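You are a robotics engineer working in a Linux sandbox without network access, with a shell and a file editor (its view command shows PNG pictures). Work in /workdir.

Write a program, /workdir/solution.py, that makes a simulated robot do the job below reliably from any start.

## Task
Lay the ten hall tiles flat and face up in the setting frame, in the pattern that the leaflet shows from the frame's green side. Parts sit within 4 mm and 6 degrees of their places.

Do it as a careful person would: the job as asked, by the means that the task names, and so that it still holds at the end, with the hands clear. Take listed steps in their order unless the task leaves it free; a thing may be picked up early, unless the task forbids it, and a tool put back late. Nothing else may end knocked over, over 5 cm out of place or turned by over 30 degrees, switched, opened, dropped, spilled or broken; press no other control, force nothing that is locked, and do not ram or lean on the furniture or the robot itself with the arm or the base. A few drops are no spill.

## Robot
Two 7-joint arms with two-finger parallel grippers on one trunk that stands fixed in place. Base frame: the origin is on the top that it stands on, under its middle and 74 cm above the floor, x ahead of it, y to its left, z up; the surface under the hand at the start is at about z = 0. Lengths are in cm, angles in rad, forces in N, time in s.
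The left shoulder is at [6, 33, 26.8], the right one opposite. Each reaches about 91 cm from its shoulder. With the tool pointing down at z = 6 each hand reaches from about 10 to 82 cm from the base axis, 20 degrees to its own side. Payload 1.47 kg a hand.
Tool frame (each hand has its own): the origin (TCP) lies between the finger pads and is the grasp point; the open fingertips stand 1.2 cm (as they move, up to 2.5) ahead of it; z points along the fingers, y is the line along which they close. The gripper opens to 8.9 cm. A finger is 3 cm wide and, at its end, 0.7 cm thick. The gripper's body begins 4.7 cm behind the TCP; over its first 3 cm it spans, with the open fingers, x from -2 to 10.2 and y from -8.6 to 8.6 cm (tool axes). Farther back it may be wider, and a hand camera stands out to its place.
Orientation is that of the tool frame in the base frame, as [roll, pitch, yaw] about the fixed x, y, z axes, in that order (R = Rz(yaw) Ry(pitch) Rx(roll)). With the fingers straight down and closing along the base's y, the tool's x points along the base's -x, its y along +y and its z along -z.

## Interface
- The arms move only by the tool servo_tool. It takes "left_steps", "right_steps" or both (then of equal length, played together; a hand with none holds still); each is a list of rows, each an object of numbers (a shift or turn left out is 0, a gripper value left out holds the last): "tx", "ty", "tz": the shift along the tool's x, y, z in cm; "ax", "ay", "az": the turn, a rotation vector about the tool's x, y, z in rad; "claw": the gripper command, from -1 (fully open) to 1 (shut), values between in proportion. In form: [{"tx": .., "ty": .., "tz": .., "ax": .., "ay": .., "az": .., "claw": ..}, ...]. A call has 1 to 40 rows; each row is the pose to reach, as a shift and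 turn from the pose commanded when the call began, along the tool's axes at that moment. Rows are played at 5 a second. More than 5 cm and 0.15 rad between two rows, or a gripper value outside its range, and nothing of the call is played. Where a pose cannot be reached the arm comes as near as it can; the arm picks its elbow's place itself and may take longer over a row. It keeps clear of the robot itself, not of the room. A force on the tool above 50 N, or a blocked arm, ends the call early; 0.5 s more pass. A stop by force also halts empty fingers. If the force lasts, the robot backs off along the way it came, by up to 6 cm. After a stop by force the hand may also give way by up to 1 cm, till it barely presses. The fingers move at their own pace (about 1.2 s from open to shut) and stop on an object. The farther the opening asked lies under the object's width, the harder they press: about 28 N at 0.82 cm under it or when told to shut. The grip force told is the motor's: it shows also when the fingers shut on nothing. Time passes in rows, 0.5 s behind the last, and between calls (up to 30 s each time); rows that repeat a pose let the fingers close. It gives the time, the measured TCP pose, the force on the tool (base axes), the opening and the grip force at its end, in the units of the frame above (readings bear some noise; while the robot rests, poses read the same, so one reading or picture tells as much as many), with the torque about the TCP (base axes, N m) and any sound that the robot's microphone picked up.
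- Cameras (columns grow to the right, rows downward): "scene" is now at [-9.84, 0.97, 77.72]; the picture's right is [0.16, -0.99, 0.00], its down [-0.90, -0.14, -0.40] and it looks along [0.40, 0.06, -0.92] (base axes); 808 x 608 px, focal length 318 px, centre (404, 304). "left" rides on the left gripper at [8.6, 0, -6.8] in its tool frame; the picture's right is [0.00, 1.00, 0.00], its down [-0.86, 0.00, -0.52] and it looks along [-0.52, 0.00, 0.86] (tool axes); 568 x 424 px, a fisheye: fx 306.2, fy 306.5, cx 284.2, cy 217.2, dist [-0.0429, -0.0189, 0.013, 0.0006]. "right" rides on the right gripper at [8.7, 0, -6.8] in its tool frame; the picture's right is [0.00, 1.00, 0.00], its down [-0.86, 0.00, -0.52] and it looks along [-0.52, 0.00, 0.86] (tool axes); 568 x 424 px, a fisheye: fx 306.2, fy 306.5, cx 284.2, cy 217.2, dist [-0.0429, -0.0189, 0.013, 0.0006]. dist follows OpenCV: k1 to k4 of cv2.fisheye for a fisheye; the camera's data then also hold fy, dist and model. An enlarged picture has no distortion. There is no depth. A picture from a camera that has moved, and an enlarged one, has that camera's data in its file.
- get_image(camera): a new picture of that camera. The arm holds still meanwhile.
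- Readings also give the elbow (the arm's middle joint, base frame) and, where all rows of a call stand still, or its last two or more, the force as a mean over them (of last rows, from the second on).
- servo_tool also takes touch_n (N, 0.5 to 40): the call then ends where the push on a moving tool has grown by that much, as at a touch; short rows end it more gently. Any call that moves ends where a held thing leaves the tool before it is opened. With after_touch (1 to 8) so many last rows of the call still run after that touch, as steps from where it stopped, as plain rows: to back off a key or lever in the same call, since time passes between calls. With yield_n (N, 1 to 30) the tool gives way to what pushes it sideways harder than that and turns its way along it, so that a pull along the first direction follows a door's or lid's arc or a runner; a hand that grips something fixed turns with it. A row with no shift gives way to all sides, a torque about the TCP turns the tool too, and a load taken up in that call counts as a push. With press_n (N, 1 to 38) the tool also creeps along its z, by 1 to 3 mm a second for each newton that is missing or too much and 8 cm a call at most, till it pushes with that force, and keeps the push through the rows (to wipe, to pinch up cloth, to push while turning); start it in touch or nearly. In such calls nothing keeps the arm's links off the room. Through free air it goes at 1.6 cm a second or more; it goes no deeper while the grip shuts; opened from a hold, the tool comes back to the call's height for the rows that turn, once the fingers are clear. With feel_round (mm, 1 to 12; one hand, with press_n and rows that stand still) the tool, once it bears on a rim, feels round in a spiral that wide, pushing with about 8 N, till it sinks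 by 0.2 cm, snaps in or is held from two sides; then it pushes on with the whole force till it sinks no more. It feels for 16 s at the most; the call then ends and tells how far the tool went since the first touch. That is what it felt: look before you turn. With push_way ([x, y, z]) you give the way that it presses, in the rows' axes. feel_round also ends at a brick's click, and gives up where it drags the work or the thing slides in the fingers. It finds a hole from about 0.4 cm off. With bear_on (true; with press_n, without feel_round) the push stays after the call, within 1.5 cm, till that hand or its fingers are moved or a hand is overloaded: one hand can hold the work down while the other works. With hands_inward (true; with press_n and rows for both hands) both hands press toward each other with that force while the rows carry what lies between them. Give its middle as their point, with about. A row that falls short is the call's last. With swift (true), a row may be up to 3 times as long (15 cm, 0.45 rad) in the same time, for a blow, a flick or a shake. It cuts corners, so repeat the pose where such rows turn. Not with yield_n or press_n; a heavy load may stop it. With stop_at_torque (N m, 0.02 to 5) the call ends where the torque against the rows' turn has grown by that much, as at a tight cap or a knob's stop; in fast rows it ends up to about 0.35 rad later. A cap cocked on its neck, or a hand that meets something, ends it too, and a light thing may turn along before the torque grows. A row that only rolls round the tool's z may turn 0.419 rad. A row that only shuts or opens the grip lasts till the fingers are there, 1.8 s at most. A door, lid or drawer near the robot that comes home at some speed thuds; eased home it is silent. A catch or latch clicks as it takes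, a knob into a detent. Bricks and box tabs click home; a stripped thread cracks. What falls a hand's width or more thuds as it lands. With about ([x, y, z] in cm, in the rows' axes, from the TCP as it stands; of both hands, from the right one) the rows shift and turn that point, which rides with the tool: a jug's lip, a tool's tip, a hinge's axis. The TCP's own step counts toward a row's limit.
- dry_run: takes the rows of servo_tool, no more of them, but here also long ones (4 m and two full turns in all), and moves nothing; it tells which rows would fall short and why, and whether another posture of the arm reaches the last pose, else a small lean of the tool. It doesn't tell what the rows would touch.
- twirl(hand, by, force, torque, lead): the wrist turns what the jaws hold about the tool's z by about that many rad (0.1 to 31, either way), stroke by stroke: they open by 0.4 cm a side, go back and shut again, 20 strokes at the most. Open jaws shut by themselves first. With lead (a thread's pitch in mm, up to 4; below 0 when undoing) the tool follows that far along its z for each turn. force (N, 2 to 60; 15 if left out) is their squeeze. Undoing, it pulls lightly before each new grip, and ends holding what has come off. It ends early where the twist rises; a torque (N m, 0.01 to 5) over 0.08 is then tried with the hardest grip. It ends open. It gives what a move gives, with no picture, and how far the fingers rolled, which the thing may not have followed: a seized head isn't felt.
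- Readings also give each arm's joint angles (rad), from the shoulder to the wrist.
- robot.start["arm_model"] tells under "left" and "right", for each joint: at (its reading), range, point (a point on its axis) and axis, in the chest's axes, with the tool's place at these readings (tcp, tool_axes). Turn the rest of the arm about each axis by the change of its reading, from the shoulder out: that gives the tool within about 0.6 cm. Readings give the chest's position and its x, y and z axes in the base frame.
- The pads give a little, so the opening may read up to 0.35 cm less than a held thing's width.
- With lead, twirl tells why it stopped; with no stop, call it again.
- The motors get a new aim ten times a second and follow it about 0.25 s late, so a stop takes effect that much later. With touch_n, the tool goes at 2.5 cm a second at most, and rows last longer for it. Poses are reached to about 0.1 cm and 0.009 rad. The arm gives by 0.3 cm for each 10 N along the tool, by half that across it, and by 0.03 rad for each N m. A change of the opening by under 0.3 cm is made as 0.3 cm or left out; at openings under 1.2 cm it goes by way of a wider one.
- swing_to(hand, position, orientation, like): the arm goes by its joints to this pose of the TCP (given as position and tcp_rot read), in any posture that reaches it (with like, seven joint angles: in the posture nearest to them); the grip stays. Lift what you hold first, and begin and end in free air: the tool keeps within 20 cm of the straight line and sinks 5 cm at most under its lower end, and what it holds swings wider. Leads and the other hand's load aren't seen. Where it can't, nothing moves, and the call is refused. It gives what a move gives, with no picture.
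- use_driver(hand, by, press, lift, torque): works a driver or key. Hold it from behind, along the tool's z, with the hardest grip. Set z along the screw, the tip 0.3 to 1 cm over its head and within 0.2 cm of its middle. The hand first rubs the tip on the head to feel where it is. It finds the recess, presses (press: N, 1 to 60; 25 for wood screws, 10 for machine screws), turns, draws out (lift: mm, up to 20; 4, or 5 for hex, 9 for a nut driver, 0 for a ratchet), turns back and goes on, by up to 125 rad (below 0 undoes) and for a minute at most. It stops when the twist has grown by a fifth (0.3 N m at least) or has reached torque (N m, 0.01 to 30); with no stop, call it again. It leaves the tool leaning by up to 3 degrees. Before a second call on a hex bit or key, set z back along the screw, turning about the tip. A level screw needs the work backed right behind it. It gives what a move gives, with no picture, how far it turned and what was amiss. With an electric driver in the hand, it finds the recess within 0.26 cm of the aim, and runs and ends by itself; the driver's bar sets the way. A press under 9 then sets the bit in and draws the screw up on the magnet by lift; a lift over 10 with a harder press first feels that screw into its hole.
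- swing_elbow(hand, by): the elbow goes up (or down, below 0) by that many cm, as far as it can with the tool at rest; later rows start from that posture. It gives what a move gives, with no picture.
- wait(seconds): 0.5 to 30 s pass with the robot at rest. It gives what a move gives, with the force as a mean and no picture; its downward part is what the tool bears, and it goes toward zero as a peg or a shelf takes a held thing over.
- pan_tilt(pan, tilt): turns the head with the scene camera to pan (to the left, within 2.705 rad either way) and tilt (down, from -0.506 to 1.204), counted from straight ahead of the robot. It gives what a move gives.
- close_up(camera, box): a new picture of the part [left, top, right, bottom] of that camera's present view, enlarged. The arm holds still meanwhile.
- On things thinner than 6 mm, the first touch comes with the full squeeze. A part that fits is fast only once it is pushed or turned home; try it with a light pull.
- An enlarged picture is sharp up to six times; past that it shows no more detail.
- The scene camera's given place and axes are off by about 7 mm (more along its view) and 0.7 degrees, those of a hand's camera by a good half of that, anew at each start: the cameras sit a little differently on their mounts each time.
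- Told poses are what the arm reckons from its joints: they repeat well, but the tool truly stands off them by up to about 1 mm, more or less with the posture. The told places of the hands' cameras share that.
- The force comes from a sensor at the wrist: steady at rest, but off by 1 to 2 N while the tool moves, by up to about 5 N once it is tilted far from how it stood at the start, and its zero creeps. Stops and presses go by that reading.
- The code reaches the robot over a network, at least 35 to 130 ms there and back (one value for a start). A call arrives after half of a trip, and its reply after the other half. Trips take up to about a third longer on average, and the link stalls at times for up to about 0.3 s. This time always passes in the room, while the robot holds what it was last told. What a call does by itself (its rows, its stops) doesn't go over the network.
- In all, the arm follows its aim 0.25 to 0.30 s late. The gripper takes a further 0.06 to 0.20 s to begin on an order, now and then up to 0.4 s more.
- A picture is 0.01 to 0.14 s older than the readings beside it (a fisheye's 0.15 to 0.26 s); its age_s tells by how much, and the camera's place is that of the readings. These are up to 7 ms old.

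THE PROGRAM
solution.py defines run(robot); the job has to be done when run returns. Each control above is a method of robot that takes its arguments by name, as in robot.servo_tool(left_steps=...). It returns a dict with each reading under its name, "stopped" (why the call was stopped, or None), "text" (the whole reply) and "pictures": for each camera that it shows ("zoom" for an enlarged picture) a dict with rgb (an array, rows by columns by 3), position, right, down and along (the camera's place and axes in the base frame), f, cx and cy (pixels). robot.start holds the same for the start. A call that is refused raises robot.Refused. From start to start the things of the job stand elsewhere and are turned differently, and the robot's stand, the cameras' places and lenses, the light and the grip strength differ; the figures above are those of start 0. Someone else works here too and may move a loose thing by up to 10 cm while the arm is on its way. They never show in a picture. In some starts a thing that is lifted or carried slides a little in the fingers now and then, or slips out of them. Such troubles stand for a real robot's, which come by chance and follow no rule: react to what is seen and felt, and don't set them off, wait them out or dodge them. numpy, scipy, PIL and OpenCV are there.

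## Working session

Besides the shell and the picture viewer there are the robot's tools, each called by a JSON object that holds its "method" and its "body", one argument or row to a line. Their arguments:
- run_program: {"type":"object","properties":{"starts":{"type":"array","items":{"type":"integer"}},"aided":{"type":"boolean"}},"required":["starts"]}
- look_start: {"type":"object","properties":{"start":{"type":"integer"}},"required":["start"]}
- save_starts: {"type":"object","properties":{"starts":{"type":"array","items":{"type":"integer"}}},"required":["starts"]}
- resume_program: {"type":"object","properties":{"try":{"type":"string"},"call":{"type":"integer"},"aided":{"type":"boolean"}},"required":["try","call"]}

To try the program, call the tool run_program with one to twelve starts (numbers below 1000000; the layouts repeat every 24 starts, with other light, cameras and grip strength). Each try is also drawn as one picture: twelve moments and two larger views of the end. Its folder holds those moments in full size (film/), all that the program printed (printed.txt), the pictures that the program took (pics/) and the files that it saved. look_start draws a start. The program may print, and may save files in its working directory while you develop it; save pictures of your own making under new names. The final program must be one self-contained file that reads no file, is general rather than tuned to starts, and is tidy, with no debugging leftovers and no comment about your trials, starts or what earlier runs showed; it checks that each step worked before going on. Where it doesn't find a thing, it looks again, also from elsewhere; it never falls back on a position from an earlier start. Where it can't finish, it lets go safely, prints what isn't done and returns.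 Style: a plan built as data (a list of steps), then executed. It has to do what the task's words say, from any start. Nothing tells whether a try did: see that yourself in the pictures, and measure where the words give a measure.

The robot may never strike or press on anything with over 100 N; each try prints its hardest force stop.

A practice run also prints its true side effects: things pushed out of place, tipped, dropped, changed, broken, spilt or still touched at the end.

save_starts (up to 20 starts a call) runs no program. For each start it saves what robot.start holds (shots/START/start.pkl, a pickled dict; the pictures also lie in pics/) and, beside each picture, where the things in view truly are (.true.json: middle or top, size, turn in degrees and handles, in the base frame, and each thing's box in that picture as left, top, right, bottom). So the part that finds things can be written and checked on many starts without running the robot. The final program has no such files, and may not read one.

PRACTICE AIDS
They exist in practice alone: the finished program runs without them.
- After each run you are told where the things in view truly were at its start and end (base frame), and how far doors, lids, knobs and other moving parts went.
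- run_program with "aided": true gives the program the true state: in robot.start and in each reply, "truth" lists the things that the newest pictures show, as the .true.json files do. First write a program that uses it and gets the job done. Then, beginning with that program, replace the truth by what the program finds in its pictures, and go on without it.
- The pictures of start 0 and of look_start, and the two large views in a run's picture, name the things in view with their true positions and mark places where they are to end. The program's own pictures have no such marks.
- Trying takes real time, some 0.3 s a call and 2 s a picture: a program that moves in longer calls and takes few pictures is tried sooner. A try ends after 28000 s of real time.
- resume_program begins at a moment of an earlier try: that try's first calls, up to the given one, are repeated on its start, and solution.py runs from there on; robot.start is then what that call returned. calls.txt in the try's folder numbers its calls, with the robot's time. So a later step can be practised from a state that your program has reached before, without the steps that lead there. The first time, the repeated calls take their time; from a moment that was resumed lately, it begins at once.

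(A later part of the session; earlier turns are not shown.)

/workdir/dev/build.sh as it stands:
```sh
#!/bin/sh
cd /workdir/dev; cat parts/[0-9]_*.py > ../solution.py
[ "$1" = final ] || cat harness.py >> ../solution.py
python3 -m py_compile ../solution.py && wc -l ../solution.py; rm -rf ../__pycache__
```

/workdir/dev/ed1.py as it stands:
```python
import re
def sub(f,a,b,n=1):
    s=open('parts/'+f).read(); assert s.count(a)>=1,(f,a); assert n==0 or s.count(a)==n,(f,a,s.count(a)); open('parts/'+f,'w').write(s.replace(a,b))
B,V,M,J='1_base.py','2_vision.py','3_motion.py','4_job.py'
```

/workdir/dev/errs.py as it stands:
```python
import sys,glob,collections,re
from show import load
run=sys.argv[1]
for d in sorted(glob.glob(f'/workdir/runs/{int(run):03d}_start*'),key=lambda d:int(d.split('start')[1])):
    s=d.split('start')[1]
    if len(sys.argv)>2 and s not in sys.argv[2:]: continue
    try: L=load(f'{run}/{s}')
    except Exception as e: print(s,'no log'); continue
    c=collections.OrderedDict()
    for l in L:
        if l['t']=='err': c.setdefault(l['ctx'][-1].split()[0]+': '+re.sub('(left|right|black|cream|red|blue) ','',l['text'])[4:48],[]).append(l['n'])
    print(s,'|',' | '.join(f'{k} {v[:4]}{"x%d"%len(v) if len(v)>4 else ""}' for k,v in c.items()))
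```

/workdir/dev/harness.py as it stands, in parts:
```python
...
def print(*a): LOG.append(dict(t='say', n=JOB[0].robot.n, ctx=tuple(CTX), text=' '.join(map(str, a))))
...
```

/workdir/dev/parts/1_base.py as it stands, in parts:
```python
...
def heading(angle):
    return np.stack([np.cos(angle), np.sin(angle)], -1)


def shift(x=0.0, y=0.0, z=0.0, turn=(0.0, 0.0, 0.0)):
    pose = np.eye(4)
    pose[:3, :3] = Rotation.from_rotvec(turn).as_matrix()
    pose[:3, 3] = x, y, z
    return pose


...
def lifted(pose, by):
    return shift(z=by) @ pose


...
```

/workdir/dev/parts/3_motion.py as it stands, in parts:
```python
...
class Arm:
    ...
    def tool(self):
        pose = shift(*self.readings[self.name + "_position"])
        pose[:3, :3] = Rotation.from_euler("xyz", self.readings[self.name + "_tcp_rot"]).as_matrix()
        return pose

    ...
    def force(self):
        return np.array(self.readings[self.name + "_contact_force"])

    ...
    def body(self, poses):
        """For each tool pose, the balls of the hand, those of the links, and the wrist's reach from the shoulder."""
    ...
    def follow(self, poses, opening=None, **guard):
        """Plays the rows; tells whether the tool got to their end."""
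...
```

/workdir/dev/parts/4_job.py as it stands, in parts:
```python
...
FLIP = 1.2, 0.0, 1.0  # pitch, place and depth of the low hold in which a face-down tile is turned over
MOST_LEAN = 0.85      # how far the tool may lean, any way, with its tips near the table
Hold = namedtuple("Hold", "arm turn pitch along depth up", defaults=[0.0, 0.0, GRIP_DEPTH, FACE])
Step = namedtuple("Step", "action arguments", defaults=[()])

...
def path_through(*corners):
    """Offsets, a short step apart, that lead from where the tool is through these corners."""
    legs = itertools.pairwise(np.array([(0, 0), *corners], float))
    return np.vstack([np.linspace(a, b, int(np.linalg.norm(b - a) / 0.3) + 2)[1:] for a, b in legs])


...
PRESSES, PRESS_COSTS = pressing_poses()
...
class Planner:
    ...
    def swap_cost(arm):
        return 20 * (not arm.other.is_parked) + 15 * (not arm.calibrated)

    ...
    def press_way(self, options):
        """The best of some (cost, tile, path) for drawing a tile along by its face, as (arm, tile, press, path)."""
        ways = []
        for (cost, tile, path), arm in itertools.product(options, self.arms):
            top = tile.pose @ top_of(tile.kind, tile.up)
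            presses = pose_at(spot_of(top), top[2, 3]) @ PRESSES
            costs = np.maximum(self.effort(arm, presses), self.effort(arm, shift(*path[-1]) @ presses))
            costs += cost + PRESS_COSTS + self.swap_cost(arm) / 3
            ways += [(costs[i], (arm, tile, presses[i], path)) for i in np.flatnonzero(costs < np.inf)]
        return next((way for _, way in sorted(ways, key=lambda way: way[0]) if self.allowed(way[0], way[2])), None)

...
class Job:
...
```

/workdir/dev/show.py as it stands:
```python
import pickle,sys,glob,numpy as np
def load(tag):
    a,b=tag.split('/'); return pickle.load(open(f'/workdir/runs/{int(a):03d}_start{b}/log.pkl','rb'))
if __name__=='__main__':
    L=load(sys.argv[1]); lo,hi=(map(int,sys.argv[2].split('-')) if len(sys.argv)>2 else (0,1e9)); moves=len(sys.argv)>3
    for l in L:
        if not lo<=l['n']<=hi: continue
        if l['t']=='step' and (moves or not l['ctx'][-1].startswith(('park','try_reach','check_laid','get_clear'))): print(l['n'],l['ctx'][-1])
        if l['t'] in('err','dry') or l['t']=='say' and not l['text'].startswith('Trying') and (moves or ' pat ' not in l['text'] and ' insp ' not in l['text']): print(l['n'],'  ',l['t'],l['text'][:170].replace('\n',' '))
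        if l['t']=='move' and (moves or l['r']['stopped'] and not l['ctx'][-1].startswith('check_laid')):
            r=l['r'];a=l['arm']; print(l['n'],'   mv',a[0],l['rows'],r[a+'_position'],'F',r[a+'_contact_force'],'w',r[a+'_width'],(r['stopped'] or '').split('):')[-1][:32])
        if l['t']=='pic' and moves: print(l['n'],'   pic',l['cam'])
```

```bash
cd /workdir/runs/029_start4817; for r in 176,184 211,227 334,342 350,358; do sed -n ${r}p calls.txt | awk 'NR>1{printf "%s:%s %.1f | ",$1,substr($4,1,1),$2-p} {p=$2}'; echo; done; ls pics | tr '\n' ' ' | cut -c1-600; cd /workdir/dev; python3 show.py 30/4817 | grep -A2 "drag" | cut -c1-140 | head -30
cat > ../solution.py <<'EOF'
def run(robot):
    print(robot.start.get("stopped"), "|", robot.start["text"][:900])
EOF
```

```text
177:s 1.1 | 178:s 1.2 | 179:s 3.1 | 180:s 2.3 | 181:s 2.3 | 182:s 1.1 | 183:d 0.2 | 184:d 0.1 | 
212:s 1.3 | 213:s 1.1 | 214:s 3.1 | 215:s 1.5 | 216:s 1.3 | 217:d 1.0 | 218:s 1.4 | 219:w 1.2 | 220:g 0.1 | 221:s 1.3 | 222:s 1.1 | 223:s 3.0 | 224:s 2.3 | 225:s 2.3 | 226:s 1.3 | 227:d 0.1 | 
335:s 1.1 | 336:s 1.1 | 337:s 3.0 | 338:s 2.3 | 339:s 2.2 | 340:s 1.3 | 341:d 0.2 | 342:d 0.1 | 
351:s 1.1 | 352:s 1.1 | 353:s 3.0 | 354:s 2.3 | 355:s 2.3 | 356:s 1.3 | 357:d 0.1 | 358:d 0.2 | 
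000_left.json 000_left.png 000_right.json 000_right.png 000_scene.json 000_scene.png 006_scene.json 006_scene.png 008_left.json 008_left.png 010_right.json 010_right.png 011_scene.json 011_scene.png 012_zoom.json 012_zoom.png 017_left.json 017_left.png 022_left.json 022_left.png 026_left.json 026_left.png 031_left.json 031_left.png 036_left.json 036_left.png 039_scene.json 039_scene.png 040_scene.json 040_scene.png 042_left.json 042_left.png 044_right.json 044_right.png 050_left.json 050_left.png 057_left.json 057_left.png 063_left.json 063_left.png 067_left.json 067_left.png 086_left.json 086
174 drag l cream(17.6,-23.3,1.6 t0 face s0.98) T T
181    err the fingertips did not find the cream tile's face
183 find_near cream [17.6, -23.3] 0.45
207 drag l cream(15.7,22.3,1.6 t0 face s0.89) T T
214    mv l 13 [15.91, 22.33, 4.06] F [0.0, 0.5, 1.8] w 0.0  the force on the tool changed b
219 calibrate r
--
266 drag r cream(11.4,-22.7,1.6 t0 face s0.99) T T
273    mv r 12 [12.12, -22.75, 3.87] F [-0.2, 0.3, 0.1] w 0.0  the force on the tool changed b
279 take cream(11.3,-12.6,1.6 t0 face s0.98) r/180/0.0
--
363 drag r black(22.2,-38.4,1.6 t0 face s0.92) T T
370    mv r 13 [23.25, -38.6, 4.07] F [0.4, 0.5, 0.0] w 0.0  the force on the tool changed b
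374 take black(27.2,-38.5,1.6 t0 face s1.00) r/180/0.0
```

{"method": "resume_program", "body": {
  "try": "029_start4817",
  "call": 215
}}

```text
start 4817: the program ran to its end; ended at 316 s after 0 calls; force stops 1, the hardest at 50 N; side effects: hall edge3 is still touched; picture: runs/031_start4817/film.png
truly, at the start (base frame, cm): tile setting frame middle [27.4, 0.4, 1.3], turned 122.0 degrees; red flower tile middle [47.4, -25.2, 0.8], turned -13.0 degrees; black mitred tile middle [31.1, 25.9, 0.8], turned -107.0 degrees; black mitred tile middle [42.1, -37.3, 0.8], turned -7.0 degrees; cream mitred tile middle [17.5, -23.1, 0.8], turned -136.0 degrees; cream mitred tile middle [15.9, 22.4, 0.8], turned 162.0 degrees; blue flower tile middle [33.2, 37.0, 0.8], turned -17.0 degrees; cream mitred tile middle [20.8, 46.2, 0.8], turned -104.0 degrees; cream mitred tile middle [28.9, -29.3, 0.8], turned 171.0 degrees; black mitred tile middle [41.7, 49.2, 0.8], turned 33.0 degrees; black mitred tile middle [23.2, -38.3, 0.8], turned 134.0 degrees; hall tile leaflet middle [56.8, 4.0, 13.3], turned -92.0 degrees
truly, at the end (base frame, cm): tile setting frame middle [27.4, 0.4, 1.3], turned 122.0 degrees; red flower tile middle [30.3, -4.3, 2.7], turned 33.0 degrees; black mitred tile middle [32.4, -7.5, 2.7], turned 32.0 degrees; black mitred tile middle [42.1, -37.3, 0.8], turned -7.0 degrees; cream mitred tile middle [26.6, 1.7, 2.7], turned 32.0 degrees; cream mitred tile middle [16.1, 22.2, 0.8], turned 162.0 degrees; blue flower tile middle [33.2, 37.0, 0.8], turned -17.0 degrees; cream mitred tile middle [33.5, -2.3, 2.7], turned 122.0 degrees; cream mitred tile middle [28.2, -1.1, 2.7], turned -148.0 degrees; black mitred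 tile middle [27.1, -6.4, 2.7], turned -58.0 degrees; black mitred tile middle [23.2, -38.3, 0.8], turned 134.0 degrees; hall tile leaflet middle [56.8, 4.0, 13.3], turned -92.0 degrees
stopped in row 5 (left hand): the force on the tool passed its limit at 50 N (the readings are from after the stop); the commanded pose is now the measured one | clock: 315.4
left_position: [16.44, 21.88, 4.11]
left_tcp_rot: [2.842, 0.005, -1.51]
left_contact_force: [0.9, 1.0, 3.6]
left_ft_torque: [-0.16, 0.04, 0.07]
left_width: 0.0
left_finger_force: 0.0
left_joint angles: [1.093, -0.693, -0.756, 3.138, -0.391, 0.86, -0.679]
left_elbow: [1.9, 48.68, 51.8]
right_position: [26.24, -24.43, 56.02]
right_tcp_rot: [-3.14, -0.004, 0.402]
right_contact_force: [0.3, 0.2, 0.1]
right_ft_torque: [-0.02, 0.04, 0.0]
right_width: 8.87
right_finger_force: 0.1
right_joint angles: [0.483, -0.508, -0.038, 1.478, -0.021, 2.166, 0.035]
right_elbow: [-2.49, -37.7, 55.0]
left joints allow a turn about the tool's z of: [2.094, -3.491]
chest position: [0.0, -0.01, 26.82]
chest axes: [[1.0, 0.0, 0.0], [0.0, 1.0, 0.0], [0.0, 0.0, 1.0]]
head pan, tilt: [0.002, 1.1]
stops so far: 1, the hardest at 50 N
stopped in row 5 (left hand): the force on the tool passed its limit at
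```

```bash
cd /workdir/dev; cp final_028.py ../solution.py; cat > t42.py <<'EOF'
import glob,pickle,numpy as np
rows=[]
for f in sorted(glob.glob('/workdir/runs/0[123]*/log.pkl')):
    if int(f.split('/')[3][:3])<15: continue
    L=pickle.load(open(f,'rb'))
    for l in L:
        if l['t']=='move' and l['ctx'] and l['ctx'][-1].split()[0] in('drag','shove','settle') and (l['touch'] or 0)>8:
            a=l['arm']; r=l['r']; st=(r['stopped'] or '')
            rows.append((f.split('/')[3][:3]+'/'+f.split('start')[1].split('/')[0],l['n'],l['ctx'][-1].split()[0],l['touch'],a[0],r[a+'_position'],r[a+'_joint angles'][3],round(float(np.degrees(np.arccos(-np.cos(r[a+'_tcp_rot'][0])*np.cos(r[a+'_tcp_rot'][1]))))),r[a+'_contact_force'],st[:16]+st.split('):')[-1][22:60]))
print(len(rows), 'near limit', sum(r[6]>3.1 for r in rows))
for r in rows:
    if r[-1] or r[6]>3.1: print(*r)
EOF
python3 t42.py | cut -c1-190 | tail -45
```

```text
196 near limit 11
016/12 318 drag 20.0 r [9.09, -17.76, 4.06] 3.145 17 [0.3, -1.8, 1.9] stopped in row 5 passed its limit at 50 N (the reading
016/17 388 drag 20.0 r [23.88, -40.0, 4.07] 3.084 17 [-0.1, -0.6, 2.5] stopped in row 6 passed its limit at 50 N (the reading
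016/21 251 settle 20.0 r [34.81, -5.61, 5.89] 2.505 0 [0.3, -1.1, 2.9] stopped in row 1 passed its limit at 50 N (the reading
016/21 415 drag 20.0 l [-2.05, 14.07, 4.03] 3.156 0 [-1.5, -1.2, 3.6] 
020/24 470 drag 20.0 l [21.66, 46.08, 4.07] 3.121 17 [-1.8, -0.9, 3.9] 
021/102 224 drag 20.0 r [23.06, -35.78, 4.1] 3.053 17 [0.0, 0.0, 0.6] stopped in row 5 passed its limit at 50 N (the reading
021/103 354 drag 20.0 r [16.18, -46.65, 4.04] 3.114 17 [0.6, 1.8, 5.4] 
021/104 212 drag 20.0 r [20.08, -26.36, 3.84] 3.105 35 [-1.0, -1.1, 4.7] 
021/96 264 drag 20.0 l [21.9, 45.96, 4.05] 3.11 17 [-1.6, -0.4, 4.7] 
021/99 249 drag 20.0 r [8.09, -17.26, 4.06] 3.135 17 [-1.4, -0.7, 3.9] 
021/99 250 drag 20.0 r [10.27, -16.34, 4.05] 3.108 17 [-2.1, 0.6, 3.5] 
026/2419 198 drag 16.0 l [14.12, 49.59, 4.07] 3.143 17 [-1.1, -0.4, 3.4] 
026/2419 199 drag 16.0 l [16.02, 49.65, 4.08] 3.138 17 [-2.6, 0.3, 6.8] 
030/4817 215 drag 16.0 l [16.64, 20.57, 4.05] 3.107 17 [-0.6, 2.9, 5.2] 
```

View /workdir/runs/031_start4817/film.png

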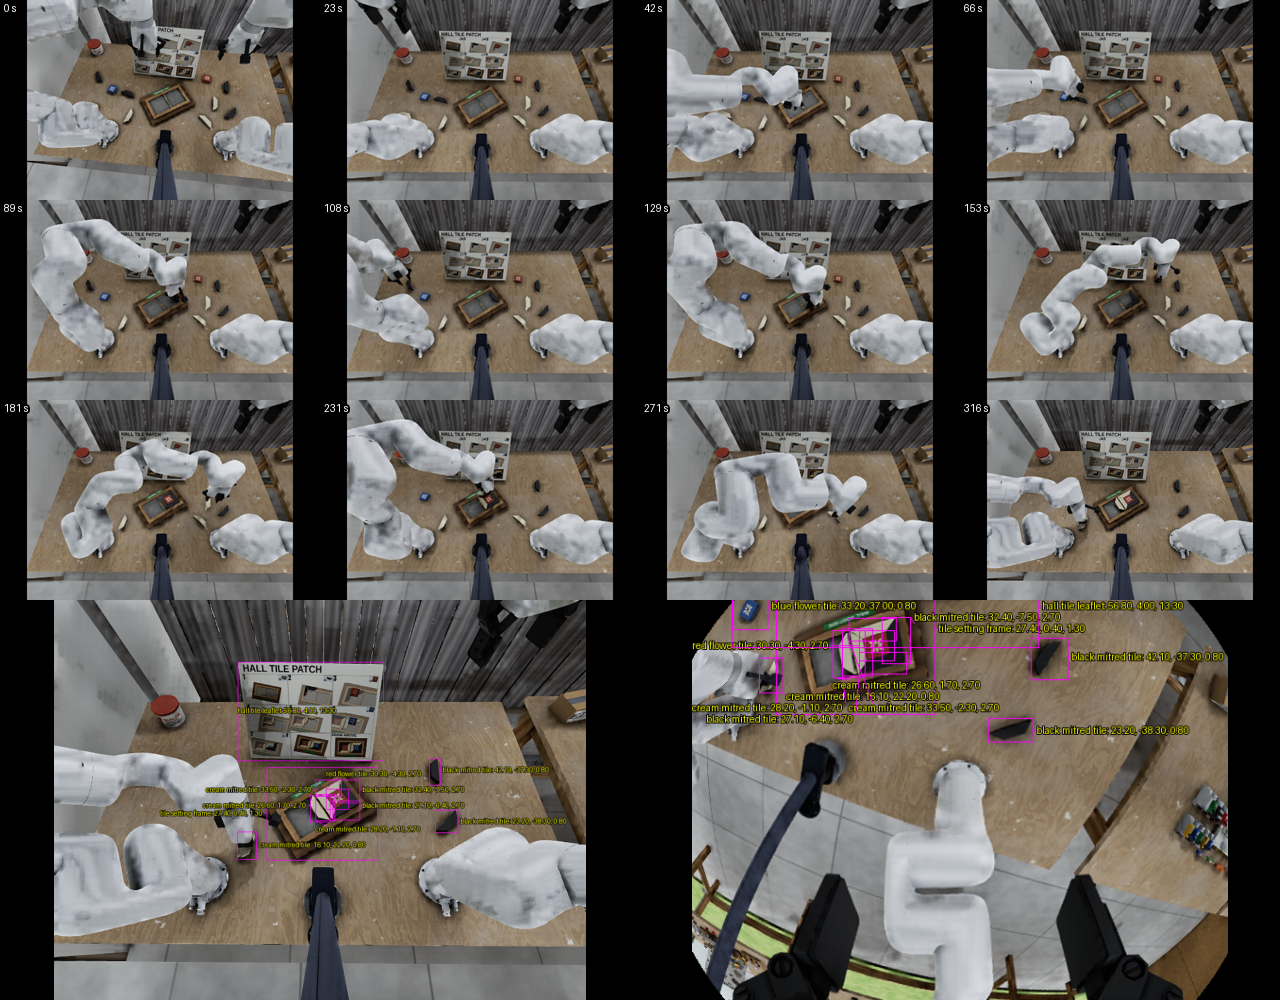

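```bash
cd /workdir/dev; cat > exp6.py <<'EOF'


def run(robot):
    job = Job(robot) if 'arm_model' in robot.start else None
    if job is None: print('no arm model'); return
    arm = job.arms[0]
    def say(tag): print(tag, arm.tool[:3, 3].round(2), arm.force, np.round(arm.joints, 2), (job.readings['stopped'] or '')[:70])
    say('start')
    path = path_through(4 * heading(-np.pi / 4))
    origin = arm.aim[:2, 3].copy()
    pressed = lifted(arm.aim, np.clip(0.03 * (arm.force[2] - 5), -0.15, 0.1))
    for part in np.array_split(path[:8], PARTS):
        arm.follow([shift(*origin + o - pressed[:2, 3]) @ pressed for o in part], touch_n=16.0); say('rub')
EOF
(cat parts/[0-9]_*.py; echo "PARTS=8"; cat exp6.py) > ../solution.py
```

```text
(no output)
```

{"method": "resume_program", "body": {
  "try": "029_start4817",
  "call": 214
}}

```text
start 4817: the program ran to its end; ended at 321 s after 8 calls; force stops 0; side effects: hall edge3 is still touched; picture: runs/032_start4817/film.png
truly, at the start (base frame, cm): tile setting frame middle [27.4, 0.4, 1.3], turned 122.0 degrees; red flower tile middle [47.4, -25.2, 0.8], turned -13.0 degrees; black mitred tile middle [31.1, 25.9, 0.8], turned -107.0 degrees; black mitred tile middle [42.1, -37.3, 0.8], turned -7.0 degrees; cream mitred tile middle [17.5, -23.1, 0.8], turned -136.0 degrees; cream mitred tile middle [15.9, 22.4, 0.8], turned 162.0 degrees; blue flower tile middle [33.2, 37.0, 0.8], turned -17.0 degrees; cream mitred tile middle [20.8, 46.2, 0.8], turned -104.0 degrees; cream mitred tile middle [28.9, -29.3, 0.8], turned 171.0 degrees; black mitred tile middle [41.7, 49.2, 0.8], turned 33.0 degrees; black mitred tile middle [23.2, -38.3, 0.8], turned 134.0 degrees; hall tile leaflet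 middle [56.8, 4.0, 13.3], turned -92.0 degrees
truly, at the end (base frame, cm): tile setting frame middle [27.4, 0.4, 1.3], turned 122.0 degrees; red flower tile middle [30.3, -4.3, 2.7], turned 33.0 degrees; black mitred tile middle [32.4, -7.5, 2.7], turned 32.0 degrees; black mitred tile middle [42.1, -37.3, 0.8], turned -7.0 degrees; cream mitred tile middle [26.6, 1.7, 2.7], turned 32.0 degrees; cream mitred tile middle [17.6, 20.9, 0.8], turned 162.0 degrees; blue flower tile middle [33.2, 37.0, 0.8], turned -17.0 degrees; cream mitred tile middle [33.5, -2.3, 2.7], turned 122.0 degrees; cream mitred tile middle [28.2, -1.1, 2.7], turned -148.0 degrees; black mitred tile middle [27.1, -6.4, 2.7], turned -58.0 degrees; black mitred tile middle [23.2, -38.3, 0.8], turned 134.0 degrees; hall tile leaflet middle [56.8, 4.0, 13.3], turned -92.0 degrees
start [16.1  22.29  4.07] [0.2 0.6 0.6] [ 1.06 -0.73 -0.75  3.16 -0.41  0.88 -0.68] stopped in row 12 (left hand): the force on the tool changed by as muc
rub [16.26 22.11  4.05] [-1.3  2.2  5.1] [ 1.08 -0.71 -0.76  3.15 -0.4   0.87 -0.68] 
rub [16.44 21.93  4.06] [-1.4  2.1  6.1] [ 1.09 -0.69 -0.76  3.14 -0.39  0.86 -0.68] 
rub [16.67 21.67  4.05] [-1.1  2.   5.2] [ 1.11 -0.67 -0.76  3.13 -0.38  0.84 -0.68] 
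rub [16.87 21.48  4.03] [-1.2  2.   4.9] [ 1.13 -0.66 -0.77  3.12 -0.38  0.84 -0.68] 
rub [17.05 21.33  4.05] [-1.   1.7  4.3] [ 1.14 -0.64 -0.77  3.11 -0.37  0.83 -0.68] 
rub [17.21 21.12  4.05] [-1.4  1.8  5.6] [ 1.15 -0.63 -0.78  3.1  -0.36  0.82 -0.68] 
rub [17.5  20.91  4.04] [-2.2  1.7  5.1] [ 1.17 -0.61 -0.78  3.09 -0.35  0.81 -0.69] 
rub [17.74 20.71  4.05] [-1.   1.5  5. ] [ 1.18 -0.6  -0.78  3.08 -0.34  0.8  -0.69]
```

```bash
cd /workdir/dev; cat > exp6.py <<'EOF'


def run(robot):
    job = Job(robot); arm = job.arms[0]
    def say(tag): print(tag, arm.tool[:3, 3].round(2), arm.force, np.round(arm.joints, 2), (job.readings['stopped'] or '')[:80])
    home = arm.aim.copy()
    for name, step, lead in (('same', 0.286, 0), ('same', 0.286, 0), ('same', 0.286, 0), ('half', 0.143, 0), ('half', 0.143, 0)):
        origin = arm.aim[:2, 3].copy()
        path = np.outer(np.arange(1, int(2.3 / step) + 1) * step, heading(-np.pi / 4))
        pressed = lifted(arm.aim, np.clip(0.03 * (arm.force[2] - 5), -0.15, 0.1))
        arm.follow([pressed] + [shift(*origin + o - pressed[:2, 3]) @ pressed for o in path], touch_n=16.0); say(name)
        went = arm.tool[:2, 3] - home[:2, 3]
        for k in range(8): arm.follow([shift(*went * (7 - k) / 8, -0.12) @ home], touch_n=16.0)
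        arm.follow([home]); arm.aim = arm.tool; say('  back')
EOF
(cat parts/[0-9]_*.py; cat exp6.py) > ../solution.py
```

```text
(no output)
```

{"method": "resume_program", "body": {
  "try": "029_start4817",
  "call": 214
}}

```text
start 4817: the program ran to its end; ended at 370 s after 50 calls; force stops 0; side effects: hall edge3 is still touched; picture: runs/033_start4817/film.png
truly, at the start (base frame, cm): tile setting frame middle [27.4, 0.4, 1.3], turned 122.0 degrees; red flower tile middle [47.4, -25.2, 0.8], turned -13.0 degrees; black mitred tile middle [31.1, 25.9, 0.8], turned -107.0 degrees; black mitred tile middle [42.1, -37.3, 0.8], turned -7.0 degrees; cream mitred tile middle [17.5, -23.1, 0.8], turned -136.0 degrees; cream mitred tile middle [15.9, 22.4, 0.8], turned 162.0 degrees; blue flower tile middle [33.2, 37.0, 0.8], turned -17.0 degrees; cream mitred tile middle [20.8, 46.2, 0.8], turned -104.0 degrees; cream mitred tile middle [28.9, -29.3, 0.8], turned 171.0 degrees; black mitred tile middle [41.7, 49.2, 0.8], turned 33.0 degrees; black mitred tile middle [23.2, -38.3, 0.8], turned 134.0 degrees; hall tile leaflet middle [56.8, 4.0, 13.3], turned -92.0 degrees
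truly, at the end (base frame, cm): tile setting frame middle [27.4, 0.4, 1.3], turned 122.0 degrees; red flower tile middle [30.3, -4.3, 2.7], turned 33.0 degrees; black mitred tile middle [32.4, -7.5, 2.7], turned 32.0 degrees; black mitred tile middle [42.1, -37.3, 0.8], turned -7.0 degrees; cream mitred tile middle [26.6, 1.7, 2.7], turned 32.0 degrees; cream mitred tile middle [15.2, 23.0, 0.8], turned 163.0 degrees; blue flower tile middle [33.2, 37.0, 0.8], turned -17.0 degrees; cream mitred tile middle [33.5, -2.3, 2.7], turned 122.0 degrees; cream mitred tile middle [28.2, -1.1, 2.7], turned -148.0 degrees; black mitred tile middle [27.1, -6.4, 2.7], turned -58.0 degrees; black mitred tile middle [23.2, -38.3, 0.8], turned 134.0 degrees; hall tile leaflet middle [56.8, 4.0, 13.3], turned -92.0 degrees
same [17.68 20.65  4.05] [-0.6  2.9  4.9] [ 1.18 -0.6  -0.78  3.08 -0.34  0.8  -0.69] 
  back [16.06 22.25  4.06] [0.4 1.1 1.1] [ 1.07 -0.74 -0.77  3.16 -0.43  0.88 -0.67] 
same [17.69 20.71  4.05] [-1.3  2.6  4.7] [ 1.19 -0.61 -0.81  3.09 -0.36  0.8  -0.67] 
  back [16.07 22.36  4.06] [0.3 0.8 1. ] [ 1.06 -0.74 -0.76  3.16 -0.43  0.88 -0.68] 
same [17.69 20.74  4.04] [-2.   2.3  5.2] [ 1.18 -0.61 -0.8   3.09 -0.36  0.8  -0.68] 
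  back [16.03 22.27  4.07] [0.5 0.6 1.6] [ 1.06 -0.73 -0.76  3.16 -0.42  0.88 -0.68] 
half [17.62 20.67  4.05] [-2.   1.4  5.2] [ 1.2  -0.61 -0.81  3.08 -0.37  0.81 -0.67] 
  back [16.17 22.27  4.05] [0.4 0.6 1.1] [ 1.07 -0.73 -0.77  3.15 -0.43  0.88 -0.67] 
half [17.7  20.67  4.05] [-2.   1.1  5.5] [ 1.2  -0.6  -0.81  3.08 -0.36  0.8  -0.68] 
  back [16.05 22.25  4.06] [0.5 0.3 1.2] [ 1.07 -0.73 -0.76  3.16 -0.42  0.88 -0.67]
```

```bash
cd /workdir/dev; cp final_028.py ../solution.py; cat >> t42.py <<'EOF'
import collections
c=collections.Counter((r[2],r[7]//8*8,'folded' if r[6]>3.03 else 'mid' if r[6]>2.8 else 'open') for r in rows)
print('@',sorted(c.items()))
EOF
python3 t42.py | grep '^@'; for a in "16/12 315-319" "16/17 385-389" "21/102 221-225" "16/21 247-252"; do python3 show.py $a m | cut -c1-120; done
```

```text
@ [(('drag', 0, 'folded'), 1), (('drag', 16, 'folded'), 45), (('drag', 16, 'mid'), 40), (('drag', 16, 'open'), 24), (('drag', 32, 'folded'), 8), (('drag', 32, 'mid'), 17), (('drag', 32, 'open'), 34), (('drag', 40, 'open'), 2), (('settle', 0, 'open'), 18), (('settle', 16, 'folded'), 4), (('settle', 16, 'mid'), 2), (('shove', 0, 'open'), 1)]
315    mv r 2 [7.93, -18.31, 5.97] F [0.3, -0.8, -0.5] w 0.0 
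316    mv r 2 [7.92, -18.31, 5.98] F [0.3, -0.9, -0.5] w 0.0 
317    mv r 12 [7.9, -18.25, 4.05] F [0.1, -0.6, -0.1] w 0.0  the force on the tool changed b
318    mv r 15 [9.09, -17.76, 4.06] F [0.3, -1.8, 1.9] w 0.0  the force on the tool passed it
319    mv r 2 [9.08, -17.79, 8.08] F [0.3, -0.9, -0.6] w 0.0 
319 drag r cream(9.1,-17.8,1.6 t0 e0 s0.82) T T
319 park l
385    mv r 2 [23.1, -38.24, 5.91] F [0.1, -0.3, 0.1] w 0.0 
386    mv r 2 [23.1, -38.24, 5.9] F [0.1, 0.0, 0.1] w 0.0 
387    mv r 12 [23.17, -38.25, 4.05] F [-0.2, 0.6, 3.3] w 0.0  the force on the tool changed b
388    mv r 8 [23.88, -40.0, 4.07] F [-0.1, -0.6, 2.5] w 0.0  the force on the tool passed it
389    mv r 2 [23.81, -39.94, 8.03] F [0.1, 0.1, -0.3] w 0.0 
389 drag r black(23.8,-40.1,1.6 t0 e0 s1.00) T T
389 park l
221    mv r 2 [21.98, -35.39, 6.0] F [-0.2, -0.2, -0.2] w 0.0 
222    mv r 2 [21.98, -35.38, 6.01] F [-0.1, -0.1, -0.2] w 0.0 
223    mv r 12 [21.97, -35.38, 4.08] F [0.0, 0.0, 0.0] w 0.0  the force on the tool changed b
224    mv r 6 [23.06, -35.78, 4.1] F [0.0, 0.0, 0.6] w 0.04  the force on the tool passed it
225    mv r 3 [23.09, -35.76, 8.13] F [-0.4, -0.1, -0.4] w 0.0 
225 try_reach right-far l/180/0.0
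225 park r
247    mv r 16 [35.24, -6.02, 10.83] F [0.0, 0.3, 0.3] w 0.0 
248    mv r 2 [35.23, -5.93, 8.15] F [-0.2, 0.3, 0.5] w 0.0 
249    mv r 2 [35.22, -5.93, 8.18] F [-0.2, 0.3, 0.3] w 0.0 
250    mv r 12 [35.24, -5.95, 5.91] F [0.2, 0.7, 0.9] w 0.0  the force on the tool changed b
251    mv r 33 [34.81, -5.61, 5.89] F [0.3, -1.1, 2.9] w 0.0  the force on the tool passed it
252    mv r 3 [34.84, -5.54, 9.95] F [0.1, 0.5, 0.6] w 0.0 
252 check_laid left-middle r
```

```bash
cd /workdir/dev; python3 - <<'EOF'
exec(open('ed1.py').read())
sub(J,'''            costs += cost + PRESS_COSTS + self.swap_cost(arm) / 3
''','''            folded = np.maximum(0, EASY_REACH - arm.body(presses)[2])
            costs += cost + PRESS_COSTS + 3 * folded + self.swap_cost(arm) / 3
''')
sub(J,'''MOST_LEAN = 0.85      # how far the tool may lean, any way, with its tips near the table
''','''MOST_LEAN = 0.85      # how far the tool may lean, any way, with its tips near the table
EASY_REACH = 18.5     # with the wrist nearer to the shoulder than this, the arm is too folded to rub well
''')
EOF
./build.sh
```

```text
2110 ../solution.py
```

{"method": "run_program", "body": {
  "starts": [4817,4812,4806,4803,4808,4819],
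  "aided": true
}}

```text
start 4817: the program ran to its end; ended at 560 s after 383 calls; force stops 0; side effects: none; picture: runs/034_start4817/film.png
truly, at the start (base frame, cm): tile setting frame middle [27.4, 0.4, 1.3], turned 122.0 degrees; red flower tile middle [47.4, -25.2, 0.8], turned -13.0 degrees; black mitred tile middle [31.1, 25.9, 0.8], turned -107.0 degrees; black mitred tile middle [42.1, -37.3, 0.8], turned -7.0 degrees; cream mitred tile middle [17.5, -23.1, 0.8], turned -136.0 degrees; cream mitred tile middle [15.9, 22.4, 0.8], turned 162.0 degrees; blue flower tile middle [33.2, 37.0, 0.8], turned -17.0 degrees; cream mitred tile middle [20.8, 46.2, 0.8], turned -104.0 degrees; cream mitred tile middle [28.9, -29.3, 0.8], turned 171.0 degrees; black mitred tile middle [41.7, 49.2, 0.8], turned 33.0 degrees; black mitred tile middle [23.2, -38.3, 0.8], turned 134.0 degrees; hall tile leaflet middle [56.8, 4.0, 13.3], turned -92.0 degrees
truly, at the end (base frame, cm): tile setting frame middle [27.4, 0.4, 1.3], turned 122.0 degrees; red flower tile middle [30.2, -4.3, 2.7], turned 32.0 degrees; black mitred tile middle [32.4, -7.4, 2.7], turned 33.0 degrees; black mitred tile middle [22.3, 8.1, 2.7], turned -147.0 degrees; cream mitred tile middle [26.6, 1.6, 2.7], turned 32.0 degrees; cream mitred tile middle [21.3, 2.8, 2.7], turned -57.0 degrees; blue flower tile middle [24.5, 4.8, 2.7], turned -58.0 degrees; cream mitred tile middle [33.6, -2.1, 2.7], turned 122.0 degrees; cream mitred tile middle [28.3, -1.0, 2.7], turned -148.0 degrees; black mitred tile middle [27.1, -6.4, 2.7], turned -58.0 degrees; black mitred tile middle [27.7, 6.9, 2.7], turned 123.0 degrees
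GOOD 10 worst 0.25 1.0 laid 10 dry 55 cpu 23 setbacks 0 []

start 4812: the program ran to its end; ended at 630 s after 456 calls; force stops 0; side effects: none; picture: runs/034_start4812/film.png
truly, at the start (base frame, cm): tile setting frame middle [43.7, -31.6, 1.3], turned 49.0 degrees; red flower tile middle [76.1, -27.2, 0.8], turned 62.0 degrees; black mitred tile middle [21.7, 0.1, 0.8], turned -57.0 degrees; black mitred tile middle [69.9, -56.1, 0.8], turned 41.0 degrees; cream mitred tile middle [44.5, -54.2, 0.8], turned -113.0 degrees; cream mitred tile middle [34.4, -6.0, 0.8], turned -4.0 degrees; blue flower tile middle [28.3, -13.6, 0.8], turned -73.0 degrees; cream mitred tile middle [7.9, -18.3, 0.8], turned -23.0 degrees; cream mitred tile middle [73.4, -45.8, 0.8], turned 124.0 degrees; black mitred tile middle [20.0, -18.8, 0.8], turned -71.0 degrees; black mitred tile middle [58.5, -43.4, 0.8], turned 92.0 degrees; hall tile leaflet middle [61.5, 0.1, 13.3], turned -43.0 degrees
truly, at the end (base frame, cm): tile setting frame middle [43.7, -31.6, 1.3], turned 49.0 degrees; red flower tile middle [40.1, -35.7, 2.7], turned 49.0 degrees; black mitred tile middle [37.1, -33.1, 2.7], turned -132.0 degrees; black mitred tile middle [50.2, -30.0, 2.7], turned 49.0 degrees; cream mitred tile middle [42.6, -32.7, 2.7], turned 140.0 degrees; cream mitred tile middle [43.0, -38.1, 2.7], turned 49.0 degrees; blue flower tile middle [47.3, -27.5, 2.7], turned -131.0 degrees; cream mitred tile middle [44.2, -25.2, 2.7], turned -131.0 degrees; cream mitred tile middle [44.8, -30.5, 2.7], turned -41.0 degrees; black mitred tile middle [37.7, -38.6, 2.7], turned -41.0 degrees; black mitred tile middle [49.9, -24.7, 2.7], turned 139.0 degrees
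GOOD 10 worst 0.24 1.0 laid 10 dry 76 cpu 40 setbacks 3 []

start 4806: the program ran to its end; ended at 477 s after 335 calls; force stops 0; side effects: none; picture: runs/034_start4806/film.png
truly, at the start (base frame, cm): tile setting frame middle [35.4, -10.2, 1.3], turned -95.0 degrees; red flower tile middle [12.7, -13.0, 0.8], turned -105.0 degrees; black mitred tile middle [22.8, 30.7, 0.8], turned -159.0 degrees; black mitred tile middle [36.2, -53.1, 0.8], turned 51.0 degrees; cream mitred tile middle [21.8, -35.3, 0.8], turned 106.0 degrees; cream mitred tile middle [37.2, 11.4, 0.8], turned 130.0 degrees; blue flower tile middle [38.4, 25.2, 0.8], turned 41.0 degrees; cream mitred tile middle [15.0, 0.2, 0.8], turned -23.0 degrees; cream mitred tile middle [52.9, -44.2, 0.8], turned 151.0 degrees; black mitred tile middle [13.1, 15.3, 0.8], turned 148.0 degrees; black mitred tile middle [44.1, -33.2, 0.8], turned -73.0 degrees; hall tile leaflet middle [59.9, -5.3, 13.3], turned -90.0 degrees
truly, at the end (base frame, cm): tile setting frame middle [35.4, -10.2, 1.3], turned -95.0 degrees; red flower tile middle [35.9, -4.6, 2.7], turned -95.0 degrees; black mitred tile middle [31.1, -14.9, 2.7], turned -96.0 degrees; black mitred tile middle [39.8, -4.9, 2.7], turned 84.0 degrees; cream mitred tile middle [38.8, -15.8, 2.7], turned 85.0 degrees; cream mitred tile middle [35.7, -8.5, 2.7], turned -5.0 degrees; blue flower tile middle [35.0, -15.4, 2.7], turned -5.0 degrees; cream mitred tile middle [35.3, -11.6, 2.7], turned 175.0 degrees; cream mitred tile middle [32.1, -4.3, 2.7], turned -96.0 degrees; black mitred tile middle [34.7, -19.2, 2.7], turned -6.0 degrees; black mitred tile middle [36.2, -0.9, 2.7], turned 175.0 degrees
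GOOD 10 worst 0.34 1.0 laid 10 dry 44 cpu 20 setbacks 0 []

start 4803: the program ran to its end; ended at 672 s after 480 calls; force stops 0; side effects: none; picture: runs/034_start4803/film.png
truly, at the start (base frame, cm): tile setting frame middle [30.1, -37.9, 1.3], turned 175.0 degrees; red flower tile middle [38.8, -58.7, 0.8], turned -166.0 degrees; black mitred tile middle [30.5, -12.8, 0.8], turned 18.0 degrees; black mitred tile middle [8.2, -52.6, 0.8], turned 60.0 degrees; cream mitred tile middle [27.9, -81.7, 0.8], turned -175.0 degrees; cream mitred tile middle [51.4, 7.4, 0.8], turned 143.0 degrees; blue flower tile middle [38.7, -4.4, 0.8], turned 76.0 degrees; cream mitred tile middle [5.6, -18.3, 0.8], turned -107.0 degrees; cream mitred tile middle [13.5, -67.1, 0.8], turned 110.0 degrees; black mitred tile middle [27.7, 3.9, 0.8], turned 105.0 degrees; black mitred tile middle [31.1, -64.1, 0.8], turned -103.0 degrees; hall tile leaflet middle [58.4, -35.4, 13.3], turned -93.0 degrees
truly, at the end (base frame, cm): tile setting frame middle [30.1, -37.9, 1.3], turned 175.0 degrees; red flower tile middle [35.6, -38.4, 2.7], turned -96.0 degrees; black mitred tile middle [39.5, -38.6, 2.7], turned 85.0 degrees; black mitred tile middle [25.2, -33.8, 2.7], turned 175.0 degrees; cream mitred tile middle [35.9, -34.6, 2.7], turned 175.0 degrees; cream mitred tile middle [28.7, -37.9, 2.7], turned 85.0 degrees; blue flower tile middle [24.9, -37.6, 2.7], turned -5.0 degrees; cream mitred tile middle [24.6, -41.3, 2.7], turned -4.0 degrees; cream mitred tile middle [31.9, -38.1, 2.7], turned -95.0 degrees; black mitred tile middle [21.1, -37.3, 2.7], turned -95.0 degrees; black mitred tile middle [35.5, -42.2, 2.7], turned -5.0 degrees
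GOOD 10 worst 0.36 1.0 laid 10 dry 76 cpu 48 setbacks 3 []

start 4808: the program ran to its end; ended at 523 s after 392 calls; force stops 0; side effects: none; picture: runs/034_start4808/film.png
truly, at the start (base frame, cm): tile setting frame middle [34.4, -7.6, 1.3], turned 106.0 degrees; red flower tile middle [29.5, -29.0, 0.8], turned 76.0 degrees; black mitred tile middle [12.3, -0.5, 0.8], turned 133.0 degrees; black mitred tile middle [43.8, -45.2, 0.8], turned 52.0 degrees; cream mitred tile middle [19.9, -46.9, 0.8], turned -9.0 degrees; cream mitred tile middle [44.8, 23.7, 0.8], turned -22.0 degrees; blue flower tile middle [19.8, 33.1, 0.8], turned -72.0 degrees; cream mitred tile middle [18.5, 16.3, 0.8], turned 106.0 degrees; cream mitred tile middle [17.5, -26.9, 0.8], turned -86.0 degrees; black mitred tile middle [5.5, 17.9, 0.8], turned -10.0 degrees; black mitred tile middle [30.2, -45.0, 0.8], turned -56.0 degrees; hall tile leaflet middle [61.8, -8.6, 13.3], turned -95.0 degrees
truly, at the end (base frame, cm): tile setting frame middle [34.4, -7.6, 1.3], turned 106.0 degrees; red flower tile middle [35.9, -12.9, 2.7], turned -164.0 degrees; black mitred tile middle [31.8, 1.1, 2.7], turned -164.0 degrees; black mitred tile middle [32.3, -14.1, 2.7], turned -74.0 degrees; cream mitred tile middle [33.9, -6.2, 2.7], turned 16.0 degrees; cream mitred tile middle [34.9, -9.1, 2.7], turned -162.0 degrees; blue flower tile middle [33.0, -2.5, 2.7], turned -163.0 degrees; cream mitred tile middle [39.6, -11.7, 2.7], turned 107.0 degrees; cream mitred tile middle [29.1, -3.7, 2.7], turned -74.0 degrees; black mitred tile middle [36.7, -1.6, 2.7], turned 106.0 degrees; black mitred tile middle [37.1, -16.5, 2.7], turned 16.0 degrees
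GOOD 10 worst 0.27 2.0 laid 10 dry 54 cpu 23 setbacks 0 []

start 4819: the program ran to its end; ended at 508 s after 375 calls; force stops 0; side effects: none; picture: runs/034_start4819/film.png
truly, at the start (base frame, cm): tile setting frame middle [34.4, -3.4, 1.3], turned -99.0 degrees; red flower tile middle [13.3, -7.0, 0.8], turned -169.0 degrees; black mitred tile middle [40.0, 20.4, 0.8], turned -71.0 degrees; black mitred tile middle [32.9, -32.0, 0.8], turned 104.0 degrees; cream mitred tile middle [35.7, -22.7, 0.8], turned 172.0 degrees; cream mitred tile middle [12.2, 49.4, 0.8], turned 129.0 degrees; blue flower tile middle [34.5, 33.0, 0.8], turned 77.0 degrees; cream mitred tile middle [28.2, 47.0, 0.8], turned -163.0 degrees; cream mitred tile middle [9.5, -19.4, 0.8], turned -154.0 degrees; black mitred tile middle [18.9, 21.9, 0.8], turned -99.0 degrees; black mitred tile middle [49.4, -33.9, 0.8], turned -86.0 degrees; hall tile leaflet middle [62.7, -1.2, 13.3], turned -91.0 degrees
truly, at the end (base frame, cm): tile setting frame middle [34.4, -3.4, 1.3], turned -99.0 degrees; red flower tile middle [35.3, 2.1, 2.7], turned 170.0 degrees; black mitred tile middle [36.0, 5.8, 2.7], turned 171.0 degrees; black mitred tile middle [39.1, 1.5, 2.7], turned 80.0 degrees; cream mitred tile middle [34.7, -1.8, 2.7], turned -8.0 degrees; cream mitred tile middle [34.2, -4.8, 2.7], turned 171.0 degrees; blue flower tile middle [33.7, -8.7, 2.7], turned -9.0 degrees; cream mitred tile middle [31.6, 2.5, 2.7], turned -99.0 degrees; cream mitred tile middle [37.5, -9.1, 2.7], turned 81.0 degrees; black mitred tile middle [29.9, -8.0, 2.7], turned -99.0 degrees; black mitred tile middle [33.3, -12.6, 2.7], turned -9.0 degrees
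GOOD 10 worst 0.35 1.0 laid 10 dry 54 cpu 23 setbacks 0 []
```

```bash
cd /workdir/dev; python3 errs.py 034 | cut -c1-260; sed 's/<15/<34/' t42.py > t43.py; python3 t43.py | cut -c1-200; ./build.sh final; cp ../solution.py final_035.py; diff final_028.py final_035.py
```

```text
4803 | take: tile slipped out of the fingers [74, 342] | set_in: tile slipped out of the fingers [203]
4806 | 
4808 | 
4812 | take: tile slipped out of the fingers [74] | set_in: tile slipped out of the fingers [127, 340]
4817 | 
4819 | 
27 near limit 0
@ [(('drag', 16, 'mid'), 4), (('drag', 16, 'open'), 2), (('drag', 32, 'mid'), 7), (('drag', 32, 'open'), 14)]
2027 ../solution.py
1088a1089
> EASY_REACH = 18.5     # with the wrist nearer to the shoulder than this, the arm is too folded to rub well
1431c1432,1433
<             costs += cost + PRESS_COSTS + self.swap_cost(arm) / 3
---
>             folded = np.maximum(0, EASY_REACH - arm.body(presses)[2])
>             costs += cost + PRESS_COSTS + 3 * folded + self.swap_cost(arm) / 3
```

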